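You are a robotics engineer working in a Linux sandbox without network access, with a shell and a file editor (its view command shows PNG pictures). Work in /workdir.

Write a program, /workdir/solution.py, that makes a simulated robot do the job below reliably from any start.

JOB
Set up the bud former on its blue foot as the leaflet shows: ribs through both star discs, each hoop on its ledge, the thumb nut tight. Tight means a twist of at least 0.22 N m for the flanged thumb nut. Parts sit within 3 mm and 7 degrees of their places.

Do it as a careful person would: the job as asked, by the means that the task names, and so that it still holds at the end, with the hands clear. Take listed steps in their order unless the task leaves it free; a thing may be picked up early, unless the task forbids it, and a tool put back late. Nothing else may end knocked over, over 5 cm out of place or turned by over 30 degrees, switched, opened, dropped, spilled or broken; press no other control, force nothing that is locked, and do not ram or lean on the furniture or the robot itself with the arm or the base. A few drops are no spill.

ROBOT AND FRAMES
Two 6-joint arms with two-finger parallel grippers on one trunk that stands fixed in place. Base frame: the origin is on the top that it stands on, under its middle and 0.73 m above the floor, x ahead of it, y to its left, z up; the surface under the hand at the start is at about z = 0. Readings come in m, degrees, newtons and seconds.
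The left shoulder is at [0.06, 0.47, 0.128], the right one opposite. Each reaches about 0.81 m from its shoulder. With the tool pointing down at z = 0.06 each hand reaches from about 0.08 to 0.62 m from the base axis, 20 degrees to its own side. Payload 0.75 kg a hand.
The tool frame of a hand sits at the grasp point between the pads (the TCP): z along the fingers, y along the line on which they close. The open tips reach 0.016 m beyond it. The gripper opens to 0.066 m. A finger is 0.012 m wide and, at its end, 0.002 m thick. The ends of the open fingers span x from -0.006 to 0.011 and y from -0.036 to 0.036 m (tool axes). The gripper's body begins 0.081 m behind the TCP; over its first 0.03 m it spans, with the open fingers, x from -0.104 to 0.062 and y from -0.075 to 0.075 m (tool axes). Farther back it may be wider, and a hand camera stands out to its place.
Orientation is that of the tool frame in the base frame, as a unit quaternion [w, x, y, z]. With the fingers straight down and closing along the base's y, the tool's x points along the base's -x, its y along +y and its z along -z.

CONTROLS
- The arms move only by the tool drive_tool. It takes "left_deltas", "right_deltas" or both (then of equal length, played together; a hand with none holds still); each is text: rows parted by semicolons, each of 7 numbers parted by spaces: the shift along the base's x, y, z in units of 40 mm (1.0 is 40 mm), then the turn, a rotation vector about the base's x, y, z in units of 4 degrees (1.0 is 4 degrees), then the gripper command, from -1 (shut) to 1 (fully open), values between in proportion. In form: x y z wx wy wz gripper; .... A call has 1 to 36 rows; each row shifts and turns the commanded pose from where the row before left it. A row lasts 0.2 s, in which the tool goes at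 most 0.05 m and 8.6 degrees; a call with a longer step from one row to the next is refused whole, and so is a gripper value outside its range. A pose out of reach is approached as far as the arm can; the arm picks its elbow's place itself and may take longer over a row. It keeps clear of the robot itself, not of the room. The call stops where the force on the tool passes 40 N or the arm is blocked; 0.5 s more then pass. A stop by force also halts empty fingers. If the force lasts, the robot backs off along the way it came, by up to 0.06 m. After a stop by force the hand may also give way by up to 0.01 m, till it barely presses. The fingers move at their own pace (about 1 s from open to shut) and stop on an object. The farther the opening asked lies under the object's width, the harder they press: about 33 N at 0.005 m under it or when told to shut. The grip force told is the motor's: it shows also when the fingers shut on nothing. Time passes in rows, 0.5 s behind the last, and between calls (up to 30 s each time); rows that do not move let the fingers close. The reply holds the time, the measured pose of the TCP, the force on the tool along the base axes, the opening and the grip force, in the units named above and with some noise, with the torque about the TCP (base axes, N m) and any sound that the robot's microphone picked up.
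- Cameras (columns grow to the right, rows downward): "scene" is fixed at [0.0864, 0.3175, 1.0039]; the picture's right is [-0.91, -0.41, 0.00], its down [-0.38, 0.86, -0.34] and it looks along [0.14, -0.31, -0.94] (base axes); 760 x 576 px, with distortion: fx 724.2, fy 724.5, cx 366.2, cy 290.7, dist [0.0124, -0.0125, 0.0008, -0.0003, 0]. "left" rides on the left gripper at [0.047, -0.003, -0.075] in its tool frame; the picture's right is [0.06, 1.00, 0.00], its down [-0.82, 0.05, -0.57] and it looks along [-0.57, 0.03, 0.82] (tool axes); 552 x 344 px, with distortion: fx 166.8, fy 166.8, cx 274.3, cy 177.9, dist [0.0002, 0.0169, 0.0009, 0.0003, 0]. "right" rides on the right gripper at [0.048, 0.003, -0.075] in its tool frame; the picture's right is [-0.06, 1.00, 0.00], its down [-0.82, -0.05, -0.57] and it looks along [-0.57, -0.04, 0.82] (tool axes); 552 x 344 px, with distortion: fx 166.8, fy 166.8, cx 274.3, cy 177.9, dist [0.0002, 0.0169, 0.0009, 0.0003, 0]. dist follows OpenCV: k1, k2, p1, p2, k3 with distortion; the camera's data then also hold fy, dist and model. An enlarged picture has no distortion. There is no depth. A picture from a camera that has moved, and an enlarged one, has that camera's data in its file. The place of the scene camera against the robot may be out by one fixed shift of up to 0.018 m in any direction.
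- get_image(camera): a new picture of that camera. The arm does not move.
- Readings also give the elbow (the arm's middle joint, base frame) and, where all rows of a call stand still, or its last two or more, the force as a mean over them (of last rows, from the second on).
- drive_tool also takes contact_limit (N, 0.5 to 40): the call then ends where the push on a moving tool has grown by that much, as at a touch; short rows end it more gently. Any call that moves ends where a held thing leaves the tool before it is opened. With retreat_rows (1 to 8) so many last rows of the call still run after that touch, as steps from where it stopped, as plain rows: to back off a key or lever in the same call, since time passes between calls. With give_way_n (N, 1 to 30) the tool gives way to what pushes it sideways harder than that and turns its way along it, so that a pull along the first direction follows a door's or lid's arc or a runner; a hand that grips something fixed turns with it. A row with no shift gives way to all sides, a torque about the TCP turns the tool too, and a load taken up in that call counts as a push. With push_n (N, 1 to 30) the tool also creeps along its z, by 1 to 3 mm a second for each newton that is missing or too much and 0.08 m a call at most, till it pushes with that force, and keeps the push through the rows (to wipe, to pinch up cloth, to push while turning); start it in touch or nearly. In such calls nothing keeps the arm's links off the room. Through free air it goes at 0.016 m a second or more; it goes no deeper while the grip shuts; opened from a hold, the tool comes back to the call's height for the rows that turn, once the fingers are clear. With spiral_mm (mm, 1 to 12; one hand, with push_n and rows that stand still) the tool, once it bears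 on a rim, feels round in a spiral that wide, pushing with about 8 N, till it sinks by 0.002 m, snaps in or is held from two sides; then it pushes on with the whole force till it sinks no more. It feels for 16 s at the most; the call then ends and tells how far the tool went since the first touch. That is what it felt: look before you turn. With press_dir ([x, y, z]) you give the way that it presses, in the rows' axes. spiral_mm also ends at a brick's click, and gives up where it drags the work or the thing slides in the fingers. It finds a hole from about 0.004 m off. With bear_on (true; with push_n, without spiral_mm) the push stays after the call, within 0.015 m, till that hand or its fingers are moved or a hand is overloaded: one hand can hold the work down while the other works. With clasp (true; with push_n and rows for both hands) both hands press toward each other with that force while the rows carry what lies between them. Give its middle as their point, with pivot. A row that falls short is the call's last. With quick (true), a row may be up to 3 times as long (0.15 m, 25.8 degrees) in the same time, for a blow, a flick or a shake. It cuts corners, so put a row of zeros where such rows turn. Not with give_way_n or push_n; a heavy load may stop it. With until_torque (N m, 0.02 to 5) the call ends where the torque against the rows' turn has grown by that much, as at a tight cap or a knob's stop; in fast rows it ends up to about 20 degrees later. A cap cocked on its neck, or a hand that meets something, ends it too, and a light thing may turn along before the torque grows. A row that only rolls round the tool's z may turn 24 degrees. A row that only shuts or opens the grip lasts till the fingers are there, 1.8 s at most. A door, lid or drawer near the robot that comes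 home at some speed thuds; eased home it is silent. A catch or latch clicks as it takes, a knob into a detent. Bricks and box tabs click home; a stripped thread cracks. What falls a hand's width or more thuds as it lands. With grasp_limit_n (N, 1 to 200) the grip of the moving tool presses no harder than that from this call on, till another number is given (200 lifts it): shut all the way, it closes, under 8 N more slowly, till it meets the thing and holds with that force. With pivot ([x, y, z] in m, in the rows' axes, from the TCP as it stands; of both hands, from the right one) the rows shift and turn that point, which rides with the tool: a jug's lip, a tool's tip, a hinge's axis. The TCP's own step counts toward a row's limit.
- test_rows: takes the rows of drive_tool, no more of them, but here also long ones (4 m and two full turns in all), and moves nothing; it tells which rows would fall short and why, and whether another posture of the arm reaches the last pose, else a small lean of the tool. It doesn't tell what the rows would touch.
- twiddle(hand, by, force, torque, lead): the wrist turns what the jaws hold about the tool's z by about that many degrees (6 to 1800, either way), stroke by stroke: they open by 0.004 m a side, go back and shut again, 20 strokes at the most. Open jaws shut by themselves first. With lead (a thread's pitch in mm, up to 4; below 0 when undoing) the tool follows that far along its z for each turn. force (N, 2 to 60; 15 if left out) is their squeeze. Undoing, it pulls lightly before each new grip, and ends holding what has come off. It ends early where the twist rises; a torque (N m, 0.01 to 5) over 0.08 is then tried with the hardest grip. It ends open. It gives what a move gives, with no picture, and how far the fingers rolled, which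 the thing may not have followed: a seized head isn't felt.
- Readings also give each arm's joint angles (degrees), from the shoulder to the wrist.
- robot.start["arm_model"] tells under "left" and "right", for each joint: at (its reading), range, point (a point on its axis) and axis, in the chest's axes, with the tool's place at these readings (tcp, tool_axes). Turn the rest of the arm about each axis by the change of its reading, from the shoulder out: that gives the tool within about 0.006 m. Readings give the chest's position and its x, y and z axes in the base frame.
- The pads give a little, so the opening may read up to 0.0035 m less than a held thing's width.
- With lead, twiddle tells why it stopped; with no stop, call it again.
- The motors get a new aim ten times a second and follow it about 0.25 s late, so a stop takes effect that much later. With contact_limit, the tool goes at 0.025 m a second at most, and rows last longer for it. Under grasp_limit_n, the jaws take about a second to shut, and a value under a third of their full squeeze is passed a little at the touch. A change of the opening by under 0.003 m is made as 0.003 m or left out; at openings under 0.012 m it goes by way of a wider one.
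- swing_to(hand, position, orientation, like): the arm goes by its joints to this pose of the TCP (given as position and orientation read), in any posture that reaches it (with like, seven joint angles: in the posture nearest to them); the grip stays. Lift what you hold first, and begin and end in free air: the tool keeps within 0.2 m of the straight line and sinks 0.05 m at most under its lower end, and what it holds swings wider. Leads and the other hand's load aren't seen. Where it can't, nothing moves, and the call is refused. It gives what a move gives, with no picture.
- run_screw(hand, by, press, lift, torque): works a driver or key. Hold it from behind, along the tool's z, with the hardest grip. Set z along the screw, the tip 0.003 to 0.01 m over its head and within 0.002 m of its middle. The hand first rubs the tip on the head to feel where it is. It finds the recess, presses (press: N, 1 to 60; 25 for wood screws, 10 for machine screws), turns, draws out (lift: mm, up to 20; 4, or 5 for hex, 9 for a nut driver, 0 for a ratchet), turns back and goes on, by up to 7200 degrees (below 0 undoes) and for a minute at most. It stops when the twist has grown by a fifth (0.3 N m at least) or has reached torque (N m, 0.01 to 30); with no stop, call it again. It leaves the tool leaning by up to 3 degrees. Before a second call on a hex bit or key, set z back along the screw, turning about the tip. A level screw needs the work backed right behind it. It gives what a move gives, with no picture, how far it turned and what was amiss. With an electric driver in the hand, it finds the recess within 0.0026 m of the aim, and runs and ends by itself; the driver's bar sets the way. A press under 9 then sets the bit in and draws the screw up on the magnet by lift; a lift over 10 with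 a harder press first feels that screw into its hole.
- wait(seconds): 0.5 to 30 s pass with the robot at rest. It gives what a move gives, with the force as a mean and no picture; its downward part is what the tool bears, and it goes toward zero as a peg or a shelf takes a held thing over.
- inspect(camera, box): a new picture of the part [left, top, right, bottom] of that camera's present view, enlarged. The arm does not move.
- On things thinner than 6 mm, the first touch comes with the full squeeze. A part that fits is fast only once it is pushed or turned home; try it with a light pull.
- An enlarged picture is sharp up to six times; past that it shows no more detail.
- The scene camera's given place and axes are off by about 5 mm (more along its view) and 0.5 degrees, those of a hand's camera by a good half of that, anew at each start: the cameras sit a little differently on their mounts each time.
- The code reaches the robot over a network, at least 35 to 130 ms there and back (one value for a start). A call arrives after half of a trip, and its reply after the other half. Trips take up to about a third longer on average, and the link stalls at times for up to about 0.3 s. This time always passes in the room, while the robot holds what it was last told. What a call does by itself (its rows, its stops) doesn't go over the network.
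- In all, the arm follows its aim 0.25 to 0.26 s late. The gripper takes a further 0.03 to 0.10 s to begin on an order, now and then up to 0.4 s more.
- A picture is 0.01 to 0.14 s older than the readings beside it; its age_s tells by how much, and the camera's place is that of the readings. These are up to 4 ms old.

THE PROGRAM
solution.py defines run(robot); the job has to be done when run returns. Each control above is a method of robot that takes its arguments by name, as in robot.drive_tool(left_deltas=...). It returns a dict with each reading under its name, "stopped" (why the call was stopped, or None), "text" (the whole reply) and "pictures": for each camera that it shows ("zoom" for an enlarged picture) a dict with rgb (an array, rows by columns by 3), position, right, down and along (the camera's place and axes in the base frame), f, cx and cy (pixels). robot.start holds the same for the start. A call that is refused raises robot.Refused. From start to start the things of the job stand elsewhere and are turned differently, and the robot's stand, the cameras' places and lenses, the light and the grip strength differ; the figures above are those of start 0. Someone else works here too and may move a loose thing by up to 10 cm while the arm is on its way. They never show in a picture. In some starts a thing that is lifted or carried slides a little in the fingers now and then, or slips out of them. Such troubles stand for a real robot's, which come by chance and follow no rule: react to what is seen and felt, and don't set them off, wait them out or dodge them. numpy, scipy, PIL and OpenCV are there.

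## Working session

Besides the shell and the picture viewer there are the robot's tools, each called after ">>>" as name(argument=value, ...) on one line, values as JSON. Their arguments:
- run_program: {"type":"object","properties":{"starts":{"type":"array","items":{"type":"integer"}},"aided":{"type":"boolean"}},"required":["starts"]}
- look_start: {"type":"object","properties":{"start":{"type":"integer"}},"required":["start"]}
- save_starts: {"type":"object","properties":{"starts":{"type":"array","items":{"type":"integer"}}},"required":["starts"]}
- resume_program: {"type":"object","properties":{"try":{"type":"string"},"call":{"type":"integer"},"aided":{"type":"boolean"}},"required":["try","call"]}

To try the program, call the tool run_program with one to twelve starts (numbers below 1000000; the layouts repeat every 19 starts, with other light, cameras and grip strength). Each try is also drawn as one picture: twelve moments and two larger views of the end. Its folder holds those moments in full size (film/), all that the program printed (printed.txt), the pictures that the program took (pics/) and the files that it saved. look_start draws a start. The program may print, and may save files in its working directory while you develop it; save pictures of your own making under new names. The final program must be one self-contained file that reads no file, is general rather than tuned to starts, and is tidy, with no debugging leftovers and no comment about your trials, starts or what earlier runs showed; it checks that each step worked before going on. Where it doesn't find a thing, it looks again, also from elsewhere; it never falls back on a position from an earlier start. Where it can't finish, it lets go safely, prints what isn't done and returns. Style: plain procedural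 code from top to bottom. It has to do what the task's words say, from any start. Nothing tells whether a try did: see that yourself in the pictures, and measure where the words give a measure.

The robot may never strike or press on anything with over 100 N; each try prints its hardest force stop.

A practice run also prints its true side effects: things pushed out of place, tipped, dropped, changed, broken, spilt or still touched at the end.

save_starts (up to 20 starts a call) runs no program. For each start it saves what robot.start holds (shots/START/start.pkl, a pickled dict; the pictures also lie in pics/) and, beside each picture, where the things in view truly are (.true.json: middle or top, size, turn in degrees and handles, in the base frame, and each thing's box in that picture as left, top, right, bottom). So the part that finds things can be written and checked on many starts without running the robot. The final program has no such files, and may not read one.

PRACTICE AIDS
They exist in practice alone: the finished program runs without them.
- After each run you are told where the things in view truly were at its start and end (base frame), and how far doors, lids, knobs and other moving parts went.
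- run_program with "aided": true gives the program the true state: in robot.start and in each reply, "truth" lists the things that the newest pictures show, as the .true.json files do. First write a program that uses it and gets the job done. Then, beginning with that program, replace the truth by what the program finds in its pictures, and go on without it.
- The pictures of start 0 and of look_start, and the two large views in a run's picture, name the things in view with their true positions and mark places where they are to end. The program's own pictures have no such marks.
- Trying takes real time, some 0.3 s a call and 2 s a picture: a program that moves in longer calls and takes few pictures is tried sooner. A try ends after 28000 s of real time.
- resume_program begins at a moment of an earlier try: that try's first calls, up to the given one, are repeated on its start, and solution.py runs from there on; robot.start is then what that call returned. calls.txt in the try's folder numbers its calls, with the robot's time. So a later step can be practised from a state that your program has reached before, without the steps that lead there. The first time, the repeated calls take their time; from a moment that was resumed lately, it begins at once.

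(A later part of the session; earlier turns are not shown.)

```bash
cd /workdir && cat src/d_arm.py src/e_move.py src/f_look.py
```

```text
# ---------------------------------------------------------------- the arms' geometry

# Joints: the waist's azimuth, the upper arm's lean, the elbow's bend, and the wrist's roll, pitch and twist.
LOWEST = np.array([-125, -40, 14, -150, 16, -163])
HIGHEST = np.array([125, 78, 152, 150, 122, 163])
FRICTION = np.array([0.19, 0.67, 0.3, 0.2, 0.27, 0.25])
SAG = np.array([0, -0.95, -0.45, -0.4, -0.15, 0])
AIM_DOUBT = np.diag(np.square([8, 8, 10, 1.5, 1.5, 1.5]))
ROW_GRAIN = np.array([0.1, 0.1, 0.1, 0.01, 0.01, 0.01])
FULL_OPENING = 66.0
FINGERTIPS = np.array([2.5, 0, 16])


def finger_shape(side):
    cuts = [prism(np.array([(x0, y0), (x1, y0), (x1, y1), (x0, y1)]) * (1, side), z, z)
            for x0, x1, y0, y1, z in ((-2.6, 7.6, 0, 1.7, 16), (-19.5, 16.4, 4.8, 21.8, -29.4), (-31, 31, 7, 30, -48), (-31, 31, 9, 31, -81))]
    return shape([np.vstack(cuts[:2]), np.vstack(cuts[1:])], 3)


FINGERS = {side: finger_shape(side) for side in (1, -1)}
GRIPPER = shape([block(-36, 36, -79, 79, -138, -77), block(-112, 66, -31, 31, -145, -72), block(-48, 48, -48, 48, -235, -135)], 4)
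FOREARM = shape([block(-50, 50, -50, 50, -330, 30)], 8)

state = {}
arms = {}
things = {}
fixtures = {}
chance = np.random.default_rng(0)


def make_arm(model, chest):
    """An arm's size, and its calibration: joint offsets, the camera's offset on its mount, and the joints' sag."""
    point, tcp = np.array(model["point"]) * 1000, np.array(model["tcp"]) * 1000
    return dict(shoulder=point[1] + np.array(chest) * 1000, upper=norm(point[3] - point[1]), fore=norm(point[5] - point[3]),
                hand=norm(tcp - point[5]), cal=np.zeros(16), tips=[], doubt=AIM_DOUBT,
                grip=1.0, load=None, hold=SAME, width=FULL_OPENING)


def links(arm, q):
    """Poses of the forearm at the wrist and of the tool."""
    elbow = pose(arm["shoulder"], (0, 0, q[0])) @ pose(turn=(0, q[1], 0)) @ pose((0, 0, arm["upper"]), (0, q[2], 0))
    wrist = elbow @ pose((0, 0, arm["fore"]), (0, 0, q[3]))
    return wrist, wrist @ pose(turn=(0, q[4], 0)) @ pose((0, 0, arm["hand"]), (0, 0, q[5]))


def joints_for(arm, T):
    """Elbow-up joint angles that put the tool at T; the arm is stretched where T is out of reach."""
    d = T[:3, 3] - arm["hand"] * T[:3, 2] - arm["shoulder"]
    a, b = arm["upper"], arm["fore"]
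    c = min(max(norm(d), 50), a + b - 1e-3)
    bend = np.degrees(np.arccos((c * c - a * a - b * b) / (2 * a * b)))
    lean = np.degrees(np.arccos(unit(d)[2]) - np.arccos((a * a + c * c - b * b) / (2 * a * c)))
    W = (spin(azimuth(d)) @ pose(turn=(0, lean + bend, 0)))[:3, :3].T @ T[:3, :3]
    return np.array([azimuth(d), lean, bend, azimuth(W[:, 2]), tilt_of(W), azimuth(W[2] * (-1, 1, 0))])


def leverage(q):
    """How hard the arm's weight pulls on each joint, as a share of the most that it can."""
    lean, fore, roll, pitch = np.radians([q[1], q[1] + q[2], q[3], q[4]])
    return np.array([0, np.sin(lean), np.sin(fore), -np.sin(fore) * np.sin(roll) * np.sin(pitch),
                     np.sin(fore) * np.cos(roll) * np.cos(pitch) + np.cos(fore) * np.sin(pitch), 0])


def joint_errors(cal, q):
    """How far the joints truly are from what their motors read: a fixed offset and a sag under weight."""
    return cal[:6] + np.r_[0, cal[12:], 0] * leverage(q)


def tool_at(arm, q):
    """Where the tool truly is when the motors read q."""
    return links(arm, q + joint_errors(arm["cal"], q))[1]


def joints_to(arm, T):
    """What the motors must read for the tool to be truly at T."""
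    q = joints_for(arm, T)
    return q - joint_errors(arm["cal"], q - arm["cal"][:6])


def eased(arm, T, slack):
    """The pose T; where the arm would be near full stretch, tipped toward the shoulder by up to the slack."""
    reach = T[:3, 3] - arm["hand"] * T[:3, 2] - arm["shoulder"]
    axis, excess = np.cross(T[:3, 2], unit(reach)), norm(reach) + 3 * (1 + slack) - arm["upper"] - arm["fore"]
    return nudged(T, np.r_[0, 0, 0, unit(axis) * min(slack, np.degrees(excess / arm["hand"] / norm(axis)))]) if excess > 0 else T


def backed(arm, T, far):
    """The tool drawn back from the pose T."""
    return eased(arm, T @ pose(-far * Z), far / 10)


def strain(arm, q):
    """How awkward a posture is; endless beyond the joints' ranges or with the elbow out to the side of the table."""
    spare = np.minimum(q - LOWEST, HIGHEST - q)
    sideways = arm["upper"] * np.sin(np.radians(q[1] - 11)) * np.sin(np.radians(q[0])) * np.sign(arm["shoulder"][1])
    if spare.min() < 0 or sideways > 60:
        return np.inf
    return np.exp(-spare / 12).sum() + 9 * np.exp(-spare[2] / 8) + (q[3] / 120) ** 2


def hand_solids(tool, opening):
    return [(body, tool @ pose((0, side * opening / 2, 0))) for side, body in FINGERS.items()] + [(GRIPPER, tool)]


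def solids(arm, q, opening):
    wrist, tool = links(arm, q + joint_errors(arm["cal"], q))
    return hand_solids(tool, opening) + [(FOREARM, wrist)]


# ---------------------------------------------------------------- moving the arms

class Trouble(Exception):
    """A step did not come out as it should."""


def other(hand):
    return "right" if hand == "left" else "left"


def read_pose(hand):
    w, x, y, z = state["readings"][hand + "_orientation"]
    return pose(np.array(state["readings"][hand + "_position"]) * 1000, Rotation.from_quat([x, y, z, w]).as_rotvec(degrees=True))


def joints_now(hand):
    return joints_for(arms[hand], read_pose(hand))


def tool_pose(hand):
    return tool_at(arms[hand], joints_now(hand))


def opening_now(hand):
    return state["readings"][hand + "_grip_width"] * 1000


def play(hand, steps, **options):
    """Drive the hand by the steps, one row each."""
    arm = arms[hand]
    for first in range(0, len(steps), 36):
        rows = ["%.5f %.5f %.5f %.5f %.5f %.5f %.3f" % (*s[:3] / 40, *s[3:] / 4, arm["grip"]) for s in steps[first:first + 36]]
        reply = state["robot"].drive_tool(**{hand + "_deltas": "; ".join(rows)}, **options)
        state["readings"].update(reply)
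        if reply["stopped"]:
            forget_aim(hand)
            raise Trouble(f"the {hand} hand was stopped: {reply['stopped']}")


def drive(hand, path, **options):
    """Command the motors through the joint angles of the path, in steps as fine as the rows can be."""
    arm, steps = arms[hand], []
    if min(q[2] for q in path) < min(6, joints_now(hand)[2] - 2):
        raise Trouble(f"the {hand} arm does not reach that far")
    for q in path:
        T = links(arm, q)[1]
        whole = gap(arm["aim"], T)
        for left in range(int(max(norm(whole[:3]) / 45, norm(whole[3:]) / 8)) + 1, 0, -1):
            steps.append(np.round(gap(arm["aim"], T) / left / ROW_GRAIN) * ROW_GRAIN)
            arm["aim"] = nudged(arm["aim"], steps[-1])
    play(hand, steps, **options)


def lag(q, way):
    """How far each motor trails its command in a posture while it turns that way, by weight and by friction."""
    load = leverage(q)
    sag = SAG * (load + (0, 0.85 * load[2], 0, 0, 0, 0))
    return sag + way * FRICTION * (1 + 0.55 * np.abs(sag))


def forget_aim(hand):
    """Where the command is not known, take it that the arm rests just behind it."""
    q = joints_now(hand)
    arms[hand].update(aim=links(arms[hand], q + lag(q, 0))[1], doubt=AIM_DOUBT)


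def correct_aim(hand, goal, moved):
    """After a move in free air, what the moving joints missed tells where the command really is."""
    arm, q = arms[hand], joints_now(hand)
    miss, T = (q - goal)[moved], links(arm, q)[1]
    H = np.transpose([10 * (joints_for(arm, pose(d[:3]) @ T @ pose(turn=d[3:])) - q) for d in np.eye(6) / 10])[moved]
    P = arm["doubt"] + 0.001 * AIM_DOUBT
    gain = P @ H.T @ np.linalg.inv(H @ P @ H.T + (0.04 + max(np.abs(miss).max() - 1, 0) ** 2) * np.eye(len(H)))
    fix = gain @ miss
    arm.update(aim=pose(fix[:3]) @ arm["aim"] @ pose(turn=fix[3:]), doubt=P - gain @ H @ P)


def follow(hand, path, free=True):
    """Follow the path and come to rest at its end. Each joint is led by as much as it trails its command."""
    ways, before = np.clip(np.diff(path, axis=0) / 0.025, -1, 1), joints_now(hand)
    rows = [q + lag(q, way) for q, way in zip(path[1:], ways)]
    drive(hand, rows + [rows[-1]] * 2 + [path[-1] + lag(path[-1], 0)])
    moved = (np.abs(ways[-4:].mean(0)) == 1) & (np.abs(joints_now(hand) - before) > 0.5)
    if free and moved.any():
        correct_aim(hand, path[-1], moved)


def line(hand, A, B, pace):
    step = gap(A, B)
    count = int(max(norm(step[:3]) / pace, norm(step[3:]) / 3)) + 1
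    return [joints_to(arms[hand], eased(arms[hand], nudged(A, step * k / count), 1.5)) for k in range(count + 1)]


def glide(hand, T, pace=6, free=True):
    """Move the tool straight to T by pace millimetres a row."""
    follow(hand, line(hand, tool_pose(hand), T, pace), free)


def land(hand, T, within, back, point=(0, 0, 0)):
    """Glide to T. The joints stick in short moves, so after a miss at the given point of the tool, go back and return."""
    for tries_left in range(5, -1, -1):
        glide(hand, T, 3)
        miss = apply(inv(T) @ tool_pose(hand), point) - point
        log("land", miss, gap(T, tool_pose(hand))[3:])
        if (np.abs(miss) < within).all() or not tries_left:
            return
        glide(hand, back, 4, False)


def set_jaws(hand, opening):
    arms[hand]["grip"] = np.clip(2 * opening / FULL_OPENING - 1, -1, 1)
    play(hand, [np.zeros(6)])


def body_of(name):
    return KINDS[things[name]["kind"]]["body"]


def part_pose(hand):
    return tool_pose(hand) @ arms[hand]["hold"]


def on_foot(T):
    return things["foot"]["T"] @ T


def bodies(without=()):
    """Shape and pose of each part whose place is known, those in a hand included."""
    for hand, arm in arms.items():
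        if arm["load"]:
            things[arm["load"]]["T"] = part_pose(hand)
    for thing in things.values():
        if thing["seat"] is not None:
            thing["T"] = on_foot(thing["seat"])
    return [(body_of(name), t["T"]) for name, t in things.items() if t["T"] is not None and name not in without]


def obstacles(hand, without=(), other_hand=True):
    """Points on all that the hand must not touch."""
    solid = [*bodies([*without, arms[hand]["load"]]), *fixtures.values()]
    if other_hand:
        solid += solids(arms[other(hand)], joints_now(other(hand)), opening_now(other(hand)))
    return np.vstack([apply(T, body["skin"]) for body, T in solid])


def room(hand, q, cloud):
    """The clearance of the hand and its load in a posture."""
    arm = arms[hand]
    load = [(KINDS[things[arm["load"]]["kind"]]["carried"], tool_at(arm, q) @ arm["hold"])] if arm["load"] else []
    return clearance(load + solids(arm, q, opening_now(hand)), cloud)


def spaced(arm, stops, pace):
    """Joint angles through the stops, about pace millimetres apart at the hand."""
    path = [stops[0]]
    for a, b in zip(stops, stops[1:]):
        places = [tool_at(arm, q) for q in np.linspace(a, b, 5)]
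        steps = np.array([gap(A, B) for A, B in zip(places, places[1:])])
        length = max(norm(steps[:, :3]).sum(), 4 * norm(steps[:, 3:]).sum(), 4 * np.abs(b - a).max())
        path += list(np.linspace(a, b, int(length / pace) + 2)[1:])
    return path


def raised(arm, q, shift):
    """A posture with the hand shifted as far as the arm reaches."""
    T = pose(shift) @ tool_at(arm, q)
    wrist = T[:3, 3] - arm["hand"] * T[:3, 2] - arm["shoulder"]
    high = joints_to(arm, pose(unit(wrist) * min(0, 590 - norm(wrist))) @ T)
    high[5] = q[5] + wrap(high[5] - q[5])
    return np.clip(high, LOWEST + 1, HIGHEST - 1)


def route(hand, goal):
    """Postures on a way to the goal that keeps clear of everything. Branches grow from both ends, upward at first."""
    arm, start, cloud = arms[hand], joints_now(hand), obstacles(hand)
    ends = [(room(hand, q, cloud), tool_at(arm, q)) for q in (start, goal)]

    def clear(q, margin):
        away = [(space, gap(T, tool_at(arm, q))) for space, T in ends]
        needed = min(margin, *[space - 1.5 + 0.12 * max(norm(d[:3]) + norm(d[3:]) - 20, 0) for space, d in away])
        return (strain(arm, np.clip(q, LOWEST, HIGHEST)) < np.inf or np.abs(q - start).max() < 8) and room(hand, q, cloud) >= needed

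    def joined(a, b, margin):
        return all(clear(q, margin) for q in chance.permutation(spaced(arm, [a, b], 12)))

    for margin in (20, 12, 7):
        trees = [[start]], [[goal]]
        for k in range(240):
            tree, branch = trees[k % 2], trees[k % 2][0]
            if k < 12:
                q = raised(arm, branch[0], (0, 0, (0, 30, 60, 100, 150, 200)[k // 2]))
            else:
                branch = tree[chance.integers(len(tree))]
                twisted = branch[-1] + chance.normal(0, (0, 0, 0, 8, 8, 15)) * (k // 2 % 3)
                q = raised(arm, twisted, chance.uniform((-70, -70, 0), (70, 70, 110)))
            if joined(branch[-1], q, margin):
                tree.append(branch + [q] * (k > 1))
                for far in sorted(trees[1 - k % 2], key=lambda b: norm(b[-1] - q))[:7]:
                    if joined(q, far[-1], margin):
                        return (tree[-1] + far[::-1])[::-1 if k % 2 else 1]
    raise Trouble(f"no free way for the {hand} hand")


def travel(hand, goal):
    """Go to a posture by a free way, slowly at its two ends."""
    path = spaced(arms[hand], route(hand, goal), 7)
    picked, k = [], 0
    while k < len(path) - 1:
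        picked.append(path[k])
        k += min(4, 1 + min(k, len(path) - k - 1) // 5)
    follow(hand, picked + [goal])
    if np.abs(joints_now(hand) - goal).max() > 1.5:
        forget_aim(hand)


def park(hand):
    """Bring the hand to rest high above its own side of the table."""
    arm = arms[hand]
    goal = joints_to(arm, pose(arm["shoulder"] + (290, 0, 120), (0, 165, 0)))
    if np.abs(goal - joints_now(hand)).max() > 5:
        travel(hand, goal)


# ---------------------------------------------------------------- cameras and calibration

def eye_pose(arm, q, cal):
    return links(arm, q + joint_errors(cal, q))[1] @ pose(cal[6:9], cal[9:12]) @ arm["mount"]


def picture(camera, points, margin=0):
    """A new view, enlarged to the points and a margin of millimetres round them."""
    whole = dict(state["lenses"][camera])
    if camera in arms:
        whole["T"] = eye_pose(arms[camera], joints_now(camera), arms[camera]["cal"])
    size = np.array(whole["rgb"].shape[1::-1])
    points = np.vstack([np.array(points) + margin * s * whole["T"][:3, k] for s in (-1, 1) for k in (0, 1)])
    uv = np.clip(project(whole, points), 0, size)
    span = np.round(size * np.clip((np.ptp(uv, axis=0) / size).max(), 1 / 6, 1))
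    corner = np.clip(np.round((uv.min(0) + uv.max(0) - span) / 2), 0, size - span)
    view = make_view(state["robot"].inspect(camera=camera, box=[int(v) for v in [*corner, *corner + span]])["pictures"]["zoom"])
    view["fingers"] = [b for hand in arms for b in solids(arms[hand], joints_now(hand), opening_now(hand))[:2 if hand == camera else 4]]
    if camera in arms:
        arm = arms[camera]
        view["q"] = joints_for(arm, view["T"] @ inv(arm["mount"]))
        view["T"] = eye_pose(arm, view["q"], arm["cal"])
    else:
        view["T"] = whole["T"]
    return view


def sight_fingers(hand):
    """Note where the camera sees the point between its own fingertips."""
    arm, T = arms[hand], tool_pose(hand)
    view = dict(picture(hand, apply(T, block(-15, 15, -45, 45, -10, 18))), fingers=())
    parts = [(body, pose((0, side * (opening_now(hand) + 1) / 2, 0))) for side, body in FINGERS.items()]
    T, share, _ = match(view, parts, [T], 40, (3, 3, 3, 0.3, 0.3, 0.3))
    log("tips", share, apply(inv(tool_pose(hand)) @ T, FINGERTIPS) - FINGERTIPS)
    if share > 0.75:
        arm["tips"].append(apply(arm["mount"] @ inv(view["T"]) @ T, FINGERTIPS))


def calibrate(hand, view, T, cov):
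    """Add a sighting of the foot, and fit both arms' calibration and the foot's place to all sightings so far."""
    cov = cov + np.diag(np.square([0.3, 0.3, 0.3, 0.08, 0.08, 0.08]))
    state["sightings"].append((hand, view["q"], inv(view["T"]) @ T, np.linalg.cholesky(np.linalg.inv(cov)).T))
    spread = np.tile([3, 1, 1, 4, 3, 3, 3, 3, 3, 0.3, 0.3, 0.3, 0.4, 0.4, 0.4, 0.6], 2)
    F = things["foot"]["T"]

    def misses(x):
        foot, cal = pose((x[32], x[33], 0), (0, 0, x[34])), dict(zip(arms, (x[:16], x[16:32])))
        each = [weight @ gap(foot, eye_pose(arms[h], q, cal[h]) @ seen) for h, q, seen, weight in state["sightings"]]
        each += [apply(pose(cal[h][6:9], cal[h][9:12]), tips) - FINGERTIPS for h in arms for tips in arms[h]["tips"]]
        return np.concatenate([x[:32] / spread, (x[32:34] - F[:2, 3]) / 100] + [m / (1 + m @ m / 25) ** 0.25 for m in each])

    x = least_squares(misses, np.r_[arms["left"]["cal"], arms["right"]["cal"], F[:2, 3], azimuth(F[:3, 0])], max_nfev=8).x
    arms["left"]["cal"], arms["right"]["cal"], things["foot"]["T"] = x[:16], x[16:32], pose((x[32], x[33], 0), (0, 0, x[34]))
    view["T"] = eye_pose(arms[hand], view["q"], arms[hand]["cal"])
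    log("cal", hand, len(state["sightings"]), x[32:], gap(things["foot"]["T"], view["T"] @ state["sightings"][-1][2]), arms[hand]["cal"])


def gazing(arm, target, distance, turn, tilt, roll=0):
    """The tool's pose whose camera looks at the target: turned from the arm's own side, tilted from above, and rolled."""
    gaze = spin(azimuth(target - arm["shoulder"]) + turn) @ pose(turn=(0, 180 - tilt, 0)) @ spin(roll)
    return pose(target) @ gaze @ pose((0, 0, -distance), (0, 10, 0)) @ pose(-arm["mount"][:3, 3])


def vantage(hand, target, distance, turn=0, tilt=40, roll=0):
    """A free posture whose camera looks at the target about as asked."""
    arm, cloud, options = arms[hand], obstacles(hand), []
    for far, a, b in product((1, 1.15, 1.3), range(-60, 61, 20), (-20, -10, 0, 10, 20, 30)):
        q = joints_to(arm, gazing(arm, target, far * distance, turn + a, tilt + b, roll))
        options.append((strain(arm, q) + 8 * (far - 1) + abs(a) / 30 + abs(b) / 15, q))
    for cost, q in sorted(options, key=cheapness):
        if cost < np.inf and room(hand, q, cloud) > 25:
            return q
    raise Trouble(f"the {hand} hand finds no place to look from")


def table_grid(spacing):
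    """Places on that part of the table where the parts of the kit may lie."""
    back = fixtures["leaflet"][1][0, 3]
    return np.array([(x, y, 0) for x in np.arange(spacing / 2, back + 40, spacing) for y in np.arange(spacing / 2 - 320, 520, spacing)])


def sight_foot_roughly(hand):
    """The first sighting, while the hand's true direction is unknown: the foot is the large blue patch."""
    F = things["foot"]["T"]
    view = picture(hand, [F[:3, 3]], 170)
    red, green, blue = cv2.GaussianBlur(view["rgb"], (0, 0), 2).astype(np.float32).transpose(2, 0, 1)
    mask = ((blue > 1.25 * red + 5) & (blue > green)).astype(np.float32)
    places = table_grid(6)
    plate = np.array([(x, y, PLATE_TOP) for r in (30, 50, 68) for x, y in circle(r, 12)])
    cover = sample(mask, project(view, places[:, None] + plate)).mean(1)
    place = places[cover >= 0.9 * cover.max()].mean(0)
    poses = [pose(place + far * unit(place - view["T"][:3, 3]), (0, 0, azimuth(F[:3, 0]) + a))
             for far in (-30, -15, 0, 15, 30) for a in range(-20, 21, 5)]
    T, share, _ = match(view, [(body_of("foot"), SAME)], poses, 25, (20, 20, 20, 5, 5, 5), keep=6)
    if not state["sightings"] and cover.max() > 0.3:
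        things["foot"]["T"] = pose(place, (0, 0, azimuth(T[:3, 0])))
    return view, T, share


def calibrate_hand(hand):
    """Look at the foot from several sides, since the readings are off by some degrees. Returns the views."""
    foot, views = [(body_of("foot"), SAME)], []
    set_jaws(hand, FULL_OPENING)
    for turn, tilt, roll in 2 * [(0, 30, 0), (45, 40, 0), (45, 40, 45), (0, 60, 0), (-45, 40, -45), (-45, 40, 0), (0, 30, 60), (0, 30, -60)]:
        F = things["foot"]["T"]
        travel(hand, vantage(hand, F[:3, 3] + 50 * Z, 290 if views else 400, turn, tilt, roll))
        sight_fingers(hand)
        if views:
            view = picture(hand, [F[:3, 3] + 10 * Z, F[:3, 3] + 110 * Z], 80)
            T, share, _ = match(view, foot, [F @ spin(a) for a in (-4, -2, 0, 2, 4)], 60, (12, 12, 12, 3, 3, 3), keep=5)
        else:
            view, T, share = sight_foot_roughly(hand)
        keep("cal", view, share=share, T=T)
        if share > 0.5:
            calibrate(hand, view, *fit([view], foot, T, (20, 20, 20, 5, 5, 5), (), (3, 2, 2))[::2])
            views.append(view)
        if len(views) == 7:
            return views
    raise Trouble(f"the {hand} camera does not find the foot")
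```

```bash
cd /workdir && cat src/g_find.py src/h_plan.py
```

```text
# ---------------------------------------------------------------- finding the parts

MAP_PIXEL = 1.25


def missing(names):
    return [name for name in names if things[name]["T"] is None]


def pending(kind):
    return [name for name, thing in things.items() if thing["kind"] == kind and thing["seat"] is None]


def lose(name):
    """The part is not where it was thought to be."""
    things[name].update(last=[things[name]["T"]], T=None, seat=None)


def find_leaflet(view):
    poses = [pose((540, y, 0), (0, 0, a)) for y in (-100, 0, 100) for a in range(-12, 13, 2)]
    T, share, _ = match(view, [(LEAFLET, SAME)], poses, 70, (50, 60, 3, 0.5, 0.5, 6))
    log("leaflet", T[:3, 3], share)
    return pose(-10 * X) @ levelled(T) if share > 0.4 else None


def top_view(views, middle, half, level, dark):
    """The views laid flat on a level with their edges averaged. For a dark part, darkness and its outline count too."""
    size = (2 * half + 1, 2 * half + 1)
    top = dict(T=pose(middle + (level + 5000) * Z, (180, 0, 0)), rgb=np.zeros(size, np.uint8), f=5000 / MAP_PIXEL, centre=half, dist=None)
    total, count = np.zeros((9, *size), np.float32), np.full(size, 0.3, np.float32)
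    for view in views:
        free = np.full(view["rgb"].shape[:2], 255, np.uint8)
        for (body, T), part in product(view["fingers"][:2], (slice(0, 16), slice(16, 32))):
            cv2.fillConvexPoly(free, cv2.convexHull(project(view, apply(T, body["corners"][part])).astype(np.int32)), 0)
        square = prism(circle(100, 4), level, level)[:4] + view["T"][:3, 3] * (1, 1, 0)
        flatten = cv2.getPerspectiveTransform(*[project(v, square).astype(np.float32) for v in (view, top)])
        free = cv2.erode(cv2.warpPerspective(free, flatten, size), np.ones((15, 15), np.uint8))
        x, y, w, h = cv2.boundingRect(free)
        if w and h:
            crop = np.s_[y:y + h, x:x + w]
            flat = cv2.warpPerspective(cv2.GaussianBlur(view["rgb"], (0, 0), 0.8), flatten, size)[crop]
            red, seen = flat[..., 0], free[crop] > 0
            for layer, values in zip(total, [*edge_maps(slopes_of(flat), 1.2), red < 0.8 * np.median(red[seen])]):
                layer[crop] += values * seen
            count[crop] += seen
    total /= count
    for layer, values in zip(total, edge_maps(slopes_of(200 + 52 * total[8] ** 2), 1.2) if dark else ()):
        layer += 2 * values
    return dict(top, maps=total[:8]), cv2.blur(total[8], (11, 11)) if dark else np.ones(size)


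def taken(points):
    """Which of the points lie within something known, behind the robot or behind the leaflet."""
    solid = [(KINDS[t["kind"]]["hull"], t["T"]) for t in things.values() if t["T"] is not None and "hoop" not in t["kind"]]
    out = (points[..., 0] < 0) | (apply(inv(fixtures["leaflet"][1]), points)[..., 0] > 0)
    for body, T in [*solid, *fixtures.values()]:
        near = norm(points - apply(T, body["middle"])) < body["radius"]
        for planes in body["planes"]:
            out[near] |= (apply(inv(T), points[near]) @ planes[:, :3].T + planes[:, 3]).max(1) < 0
    return out


def candidates(kind, views, middle, reach):
    """Free places where the outline of a part at rest suits the views best."""
    body, pixels, found = KINDS[kind]["body"], int(reach / MAP_PIXEL), []
    u, v = np.meshgrid(*2 * [np.linspace(-reach, reach, pixels // 2)])
    for level, rests in KINDS[kind]["rests"].items():
        top, darkness = top_view(views, middle, pixels + 64, level, "sleeve" in kind)
        free = ~taken(middle + np.dstack([u, -v, np.full(u.shape, apply(rests[0], body["middle"])[2])]))
        weight = darkness[64:-64, 64:-64] * cv2.resize(free.astype(np.float32), (2 * pixels + 1, 2 * pixels + 1))
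        best = []
        for T in slide(top, [(body, SAME)], [pose(middle) @ R for R in rests], pixels, keep=60, most=120, weight=weight):
            if all(norm(apply(T, body["middle"]) - apply(B, body["middle"])) > 8 for B in best):
                best.append(T)
        found += best[:4]
    return found


def weigh(views, parts, T, spread):
    """Fit the parts to all views. They differ a little in their errors, so each one judges the result on its own."""
    T = fit(views, parts, T, spread, bodies(), (6, 4, 3, 2))[0]
    counts = [len(seen_edges(v, [(b, T @ P) for b, P in parts], [*bodies(), *v["fingers"]])[0]) for v in views]
    shares = [n * match(v, parts, [T], 9, (2, 2, 1, 0.2, 0.2, 0.2), bodies(), 1)[1] for v, n in zip(views, counts) if n]
    return T, sum(shares) / (sum(counts) + 10)


def identify(names, views, middle, reach):
    """Give each of these parts the free place that the views bear out best, if any does."""
    fits = [(name, *weigh(views, [(body_of(name), SAME)], T, (6, 6, 10, 12, 12, 6) if things[name]["touched"] else (4, 4, 1, 1, 1, 6)))
            for name in names for T in things[name]["last"] + candidates(things[name]["kind"], views, middle, reach)]
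    for name, T, share in sorted(fits, key=lambda f: -f[2]):
        log("cand", name, T[:3, 3], share)
        if things[name]["T"] is None and share > 0.62 and not taken(apply(T, [body_of(name)["middle"]]))[0]:
            things[name]["T"] = squared(views, things[name]["kind"], T)


def identify_rack(views, middle, reach):
    """The rack looks much the same turned round or a place farther on; the ribs in it tell."""
    rib, slots = body_of(RIBS[0]), np.array([k for k in range(8) if not things[RIBS[k]]["touched"]])
    parts = [(body_of("rack"), SAME)] + [(rib, pose((0, k * RACK_PITCH, 0))) for k in slots]
    poses = [T @ inv(RACK_MIDDLE) @ spin(a) @ RACK_MIDDLE for T in candidates("rack", views, middle, reach) for a in (0, 180)]
    fits = [fit(views, parts, T, (4, 4, 1, 0.3, 0.3, 2), bodies(), (6, 4, 3, 2)) for T in poses]
    T = max(fits, key=lambda f: f[1], default=[SAME])[0]
    shares = [weigh(views, [(rib, SAME)], T @ pose((0, k * RACK_PITCH, 0)), (1, 1, 1, 0.3, 0.3, 0.3))[1] for k in range(-2, 10)]
    first = max(range(5), key=lambda k: np.take(shares, slots + k).sum())
    log("rack", np.array(shares))
    if np.take(shares, slots + first).max() > 0.6:
        things["rack"]["T"] = T = T @ pose((0, (first - 2) * RACK_PITCH, 0))
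        for k in slots[np.take(shares, slots + first) > 0.4]:
            things[RIBS[k]]["T"] = T @ pose((0, k * RACK_PITCH, 0))


def refine_leaflet(views):
    parts, rough = [(LEAFLET, SAME)], fixtures["leaflet"][1]
    fits = [fit(views, parts, rough @ pose((x, y, 0)), (5, 10, 1, 0.5, 0.5, 2)) for x in range(-18, 37, 6) for y in (-12, 0, 12)]
    T, share = weigh(views, parts, max(fits, key=lambda f: f[1])[0], (5, 10, 1, 0.5, 0.5, 2))
    log("leaflet", rough[:3, 3], T[:3, 3], share)
    if share > 0.6:
        fixtures["leaflet"] = LEAFLET, T


def add_stand(name, first, second, pieces):
    """A stand that reaches from under one part to under another."""
    if name not in fixtures and not missing([first, second]):
        a, b = things[first]["T"][:3, 3], things[second]["T"][:3, 3]
        fixtures[name] = shape(pieces(norm(b - a)), 1), pose(a * (1, 1, 0), (0, 0, azimuth(b - a)))


def peg_board(length):
    return [block(-42, length + 42, -32, 32, 0, 12)] + [rod(5, 12, 32, 12) + k * length / 3 * X for k in (1, 2)]


def hoop_rails(length):
    return [block(-78, length + 68, y0, y1, 0, top) for y0, y1, top in ((-30, 30, 12), (-26, -17, 27.5), (17, 26, 27.5))]


def identify_all(views):
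    middle, reach = np.array([290.0, 100.0, 0.0]), 420
    racked = [name for name in RIBS if not things[name]["touched"]]
    if missing(racked):
        for name in ["rack", *racked]:
            things[name]["T"] = None
        identify_rack(views, middle, reach)
    for group in (("wide disc", "narrow disc", *HOOPS), ("short sleeve", "long sleeve", "nut", *missing(RIBS)[:1])):
        identify(missing(group), views, middle, reach)
        add_stand("board", "wide disc", "narrow disc", peg_board)
        add_stand("rails", "large hoop", "middle hoop", hoop_rails)


def survey_views(hand, places):
    views = []
    for place in places:
        try:
            travel(hand, vantage(hand, place, 380, 0, 10))
        except Trouble:
            continue
        views.append(picture(hand, [place], 150))
        keep("survey", views[-1])
    return views


def survey_places(hand, shift=0):
    """A round over the hand's half of the table."""
    rows = (-20, -200) if hand == "right" else (150, 350)
    return [np.array([x + shift, y + shift, 0.0]) for y, order in zip(rows, (1, -1)) for x in (130, 300, 450)[::order]]


def survey(mishaps):
    """Calibrate both hands on the foot, and find all the parts."""
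    things["foot"]["T"], state["sightings"], views = pose((320, 0, 0) + 50 * bool(mishaps) * heading(120 * mishaps)), [], []
    fixtures["unseen"] = shape([block(40, 540, -330, 440, 0, 165)], 8), SAME
    for hand in arms:
        park(hand)
    for hand in ("right", "left"):
        sightings = calibrate_hand(hand)
        views += [(hand, view) for view in survey_views(hand, survey_places(hand))]
        park(hand)
    for hand, view in views:
        view["T"] = eye_pose(arms[hand], view["q"], arms[hand]["cal"])
    views = [view for _, view in views]
    things["foot"]["T"] = squared(sightings, "foot", things["foot"]["T"])
    del fixtures["unseen"]
    refine_leaflet(views)
    identify_all(views)
    find_again([name for name in things if name != "rack"])


def nearest_hand(place):
    return min(arms, key=lambda hand: norm(place - arms[hand]["shoulder"]))


def find_again(names):
    """Look for those of the parts that are missing: round the place where each was last, then all over the table."""
    for name in missing(names):
        for T in things[name]["last"]:
            place = apply(T, body_of(name)["middle"]) * (1, 1, 0)
            hand = nearest_hand(place)
            park(other(hand))
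            identify([name], survey_views(hand, [place + 70 * heading(a) for a in (0, 120, 240)]), place, 160)
    for shift in (50, -50):
        if missing(names):
            views = []
            for hand in arms:
                park(other(hand))
                views += survey_views(hand, survey_places(hand, shift))
            identify_all(views)


def find_foot(hand):
    """The foot stands loose, so it may have been moved."""
    F = levelled(things["foot"]["T"])
    travel(hand, vantage(hand, F[:3, 3] + 50 * Z, 350, 0, 25))
    view = picture(hand, [F[:3, 3] + 10 * Z, F[:3, 3] + 110 * Z], 170)
    poses = [pose((x, y, 0)) @ F @ spin(a) for x, y, a in product((-80, 0, 80), (-80, 0, 80), range(-20, 21, 5))]
    T, share, _ = match(view, assembly(), poses, 50 * view["f"][0] / 350, (40, 40, 2, 0.4, 0.4, 5), keep=6)
    log("refoot", share, gap(F, T))
    if share > 0.5:
        things["foot"]["T"] = T


def start_up(robot):
    start = robot.start
    state.update(robot=robot, readings=dict(start), observer=None,
                 lenses={c: make_view(p) for c, p in start["pictures"].items()})
    for hand in ("left", "right"):
        arm = arms[hand] = make_arm(start["arm_model"][hand], start["chest position"])
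        arm.update(aim=read_pose(hand), mount=inv(read_pose(hand)) @ state["lenses"][hand]["T"])
        fixtures[hand + " base"] = shape([rod(110, 0, 25), rod(70, 25, 170)], 6), pose(arm["shoulder"] * (1, 1, 0))
    for name in [*KINDS, *RIBS]:
        if name != "rib":
            things[name] = dict(kind="rib" if name.startswith("rib") else name, T=None, seat=None, last=[], touched=False)
    fixtures["mast"] = shape([rod(50, 0, 55), rod(40, 55, 110), apply(pose((0, 0, 90), (0, -19, 0)), rod(24, 0, 600))], 4), SAME
    fixtures["other work"] = shape([block(170, 700, -800, -330, 0, 110)], 8), SAME
    fixtures["other leaflet"] = LEAFLET, pose((470, -560, 0))
    leaflet = find_leaflet(state["lenses"]["scene"])
    fixtures["leaflet"] = LEAFLET, pose((470, 0, 0)) if leaflet is None else leaflet


# ---------------------------------------------------------------- choosing a hand and a grasp

HANDOVER_COST = 12


def jaws_for(width):
    return min(width + (10 if width < 10 else 14), FULL_OPENING)


def seats(name):
    """The poses that a part may take next in the former, in the foot's frame, each with a cost."""
    kind = things[name]["kind"]
    height = pose((0, 0, SEAT_HEIGHTS[kind]))
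    if kind in HOOPS:
        return [(0, height @ spin(a + 22.5)) for a in range(0, 360, 45)]
    if kind != "rib":
        return [(0, height @ S) for S in KINDS[kind]["turns"] if S[2, 2] > 0]
    # The far sockets are filled first, since the hands cannot reach them over other ribs.
    used = [azimuth(t["seat"][:3, 0]) for t in things.values() if t["kind"] == "rib" and t["seat"] is not None]
    free = [height @ spin(a) for a in range(0, 360, 45) if all(abs(wrap(a - b)) > 20 for b in used)]
    farthest = max(on_foot(S)[0, 0] for S in free)
    return [(6 * (on_foot(S)[0, 0] < farthest - 0.2), S) for S in free if used or on_foot(S)[0, 0] == farthest]


def rib_pose(seat, out, side, up=20, lean=0, yaw=0):
    """A rib off its seat: outward, sideways and upward, leaning out and turned about its inner edge."""
    return on_foot(seat) @ pose((20 + out, side, up + 20), (0, lean, 0)) @ spin(yaw) @ pose((-20, 0, -20))


def hoop_pose(kind, T, angle):
    """A hoop held at one side may droop. Moved on this arc about its far side at T, that side comes to rest there."""
    return T @ pose(2 * KINDS[kind]["radius"] * (heading(angle) - X)[[2, 0, 1]] + 1.5 * Y)


def way_in(kind, seat, drop):
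    """Poses of a part on its way to its seat, or to where it is let go to slide down the rest of the way."""
    if kind == "rib":
        return [rib_pose(seat, 34, 0, 20, 4), rib_pose(seat, 4, 0, 20, 4), rib_pose(seat, 0, 0), on_foot(seat)]
    if kind in HOOPS:
        angles = np.linspace(60, np.degrees(np.arcsin(max(drop, 4) / (2 * KINDS[kind]["radius"]))), 7)
        return [pose(15 * Z) @ hoop_pose(kind, on_foot(seat), 60)] + [hoop_pose(kind, on_foot(seat), a) for a in angles]
    return [pose((0, 0, z)) @ on_foot(seat) for z in np.linspace(ROD_TOP + 14 - seat[2, 3], drop, 5)]


def way_out(kind, T):
    """Poses of a part that is lifted from where it rests."""
    if kind in HOOPS:
        return [hoop_pose(kind, T, a) for a in (10, 20, 30, 40)] + [pose(z * Z) @ hoop_pose(kind, T, 40) for z in (20, 45)]
    return [pose(32 * Z) @ T]


def reach_lane(hand, P, width):
    """Poses of the tool with the jaws' opening, in to a grasp or back from it."""
    return [(backed(arms[hand], P, far), jaws_for(width)) for far in (0, 50, 25, 12)]


def lane_strain(hand, lane):
    arm, total, first = arms[hand], 0, None
    for T, _ in lane:
        q = joints_to(arm, T)
        first = q if first is None else first
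        total = max(total, strain(arm, q) if np.abs(q - first).max() < 60 else np.inf)
        if total == np.inf:
            break
    return total


def crowding(groups, cloud):
    """What the lack of room costs for these groups of solids; endless where one of them touches the cloud."""
    least = 40
    for group in groups:
        least = min(least, clearance(group, cloud))
        if least < 1:
            return np.inf
    return 4 * np.exp(-least / 3)


def best_lane(hand, options, cloud):
    """The cheapest of the (cost, lane, result) options, with the arm's strain and the lack of room counted in."""
    arm, best = arms[hand], (np.inf, None)
    for cost, lane, result in sorted(((c + lane_strain(hand, lane), lane, result) for c, lane, result in options), key=cheapness):
        if cost >= best[0]:
            break
        best = min(best, (cost + crowding((solids(arm, joints_to(arm, T), gape) for T, gape in lane), cloud), result), key=cheapness)
    return best


def best_pick(hand, name, G, width, cloud):
    """The cost of picking up the part with a grasp, and which of the part's own turns suits best."""
    kind, T = things[name]["kind"], things[name]["T"]
    return best_lane(hand, [(0, reach_lane(hand, T @ S @ G, width) + [(P @ G, width) for P in way_out(kind, T @ S)[::-2]], S)
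                            for S in KINDS[kind]["turns"]], cloud)


def best_place(hand, name, G, width, cloud):
    """The cost of setting the part with a grasp, its seat, and how far above the seat to let it go."""
    kind, options = things[name]["kind"], []
    for cost, seat in seats(name):
        for drop in (0,) if kind in ("rib", "nut") else (0, 8, 16, 24, 32, 44):
            way = [(eased(arms[hand], T @ G, 0 if k else 4), width) for k, T in enumerate(way_in(kind, seat, drop))]
            if lane_strain(hand, way[:1]) == np.inf:
                break
            options.append((cost + (drop / 16) ** 2, reach_lane(hand, way[-1][0], width) + way, (seat, drop)))
    return best_lane(hand, options, cloud)


def placings(hand, name):
    """The part's grasps, each with its cost for setting the part with this hand; high where it cannot."""
    cloud = obstacles(hand, [name], False)
    return [(cost + min(best_place(hand, name, G, width, cloud)[0], 30 + chance.uniform(0, 5)), width, G)
            for cost, width, G in KINDS[things[name]["kind"]]["grasps"]]


def meeting_place(giver, name, first, second):
    """The cost and pose of the part in the air, where the giver and the other hand can both have their (grasp, width)."""
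    hands = {giver: first, other(giver): second}
    across = unit(hands["right"][0][:3, 2] - hands["left"][0][:3, 2] + 1e-3)
    align = pose(turn=unit(np.cross(across, Y) + 1e-6) * np.degrees(np.arccos(across @ Y))) @ pose(-body_of(name)["middle"])
    options = []
    for _ in range(400):
        T = pose(chance.uniform((170, -200, 200), (400, 250, 330)), chance.normal(0, 20, 3)) @ pose(turn=chance.uniform(0, 360) * Y) @ align
        options.append((sum(lane_strain(hand, reach_lane(hand, T @ G, width)[:2]) for hand, (G, width) in hands.items()), T))
    cloud = obstacles(giver, [name], False)
    for cost, T in sorted(options, key=cheapness):
        both = [solids(arms[hand], joints_to(arms[hand], T @ G), width) for hand, (G, width) in hands.items()]
        if cost < np.inf and clearance([*both[0], *both[1], (body_of(name), T)], cloud) > 30:
            return cost, T
    return np.inf, None


def opened_hand(P, width):
    """The hand's solids at a grasp and on the way to it."""
    return [hand_solids(P @ pose(-far * Z), jaws_for(width)) for far in (0, 25, 50, 12)]


def plan_handover(giver, name, G, width, takes):
    """The cost of passing a part held by a grasp to the other hand, where they meet, and which of the takes it uses."""
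    aloft, options, best = pose((0, 0, 1000)), [], (np.inf, None)
    cloud = np.vstack([apply(T, body["skin"]) for group in opened_hand(aloft @ G, width)[:2] for body, T in group])
    for cost, take_width, take in sorted(takes, key=cheapness):
        for S in KINDS[things[name]["kind"]]["turns"] if len(options) < 12 else ():
            tight = 3 * crowding(opened_hand(aloft @ S @ take, take_width), cloud)
            options += [(cost + tight, S, take, take_width)] if tight < 4 else []
    for cost, S, take, take_width in sorted(options, key=cheapness):
        if cost + 1 < best[0]:
            meeting, T = meeting_place(giver, name, (G, width), (S @ take, take_width))
            best = min(best, (cost + meeting, (T, S, take, take_width)), key=cheapness)
    return best


def plan_pick(name, whim):
    """Which hand takes the part and how, if any can. After a mishap, whim brings other choices into play."""
    grasps = sorted(((c + chance.uniform(0, whim), w, G) for c, w, G in KINDS[things[name]["kind"]]["grasps"]), key=cheapness)
    clouds, picks, best = {hand: obstacles(hand, [name], False) for hand in arms}, [], (np.inf, None)
    for (cost, width, G), hand in product(grasps, arms):
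        picking, turn = best_pick(hand, name, G, width, clouds[hand]) if cost < best[0] else (np.inf, None)
        if cost + picking < best[0]:
            picks.append((cost + picking, (hand, name, turn, G, width)))
            best = min(best, (cost + picking + best_place(hand, name, G, width, clouds[hand])[0], picks[-1][1]), key=cheapness)
    takes = {hand: placings(other(hand), name) for hand in arms} if best[0] > HANDOVER_COST + 3 else {}
    for cost, (hand, _, turn, G, width) in sorted(picks, key=cheapness) if takes else ():
        if cost + HANDOVER_COST + min(takes[hand], key=cheapness)[0] + 1 < best[0]:
            cost += HANDOVER_COST + plan_handover(hand, name, G, width, takes[hand])[0]
            best = min(best, (cost, (hand, name, turn, G, width)), key=cheapness)
    log("PLAN", name, best[0], best[1] and (best[1][0], best[1][4], round(180 - tilt_of(best[1][3])), best[1][3][:3, 3]))
    return best[1]
```

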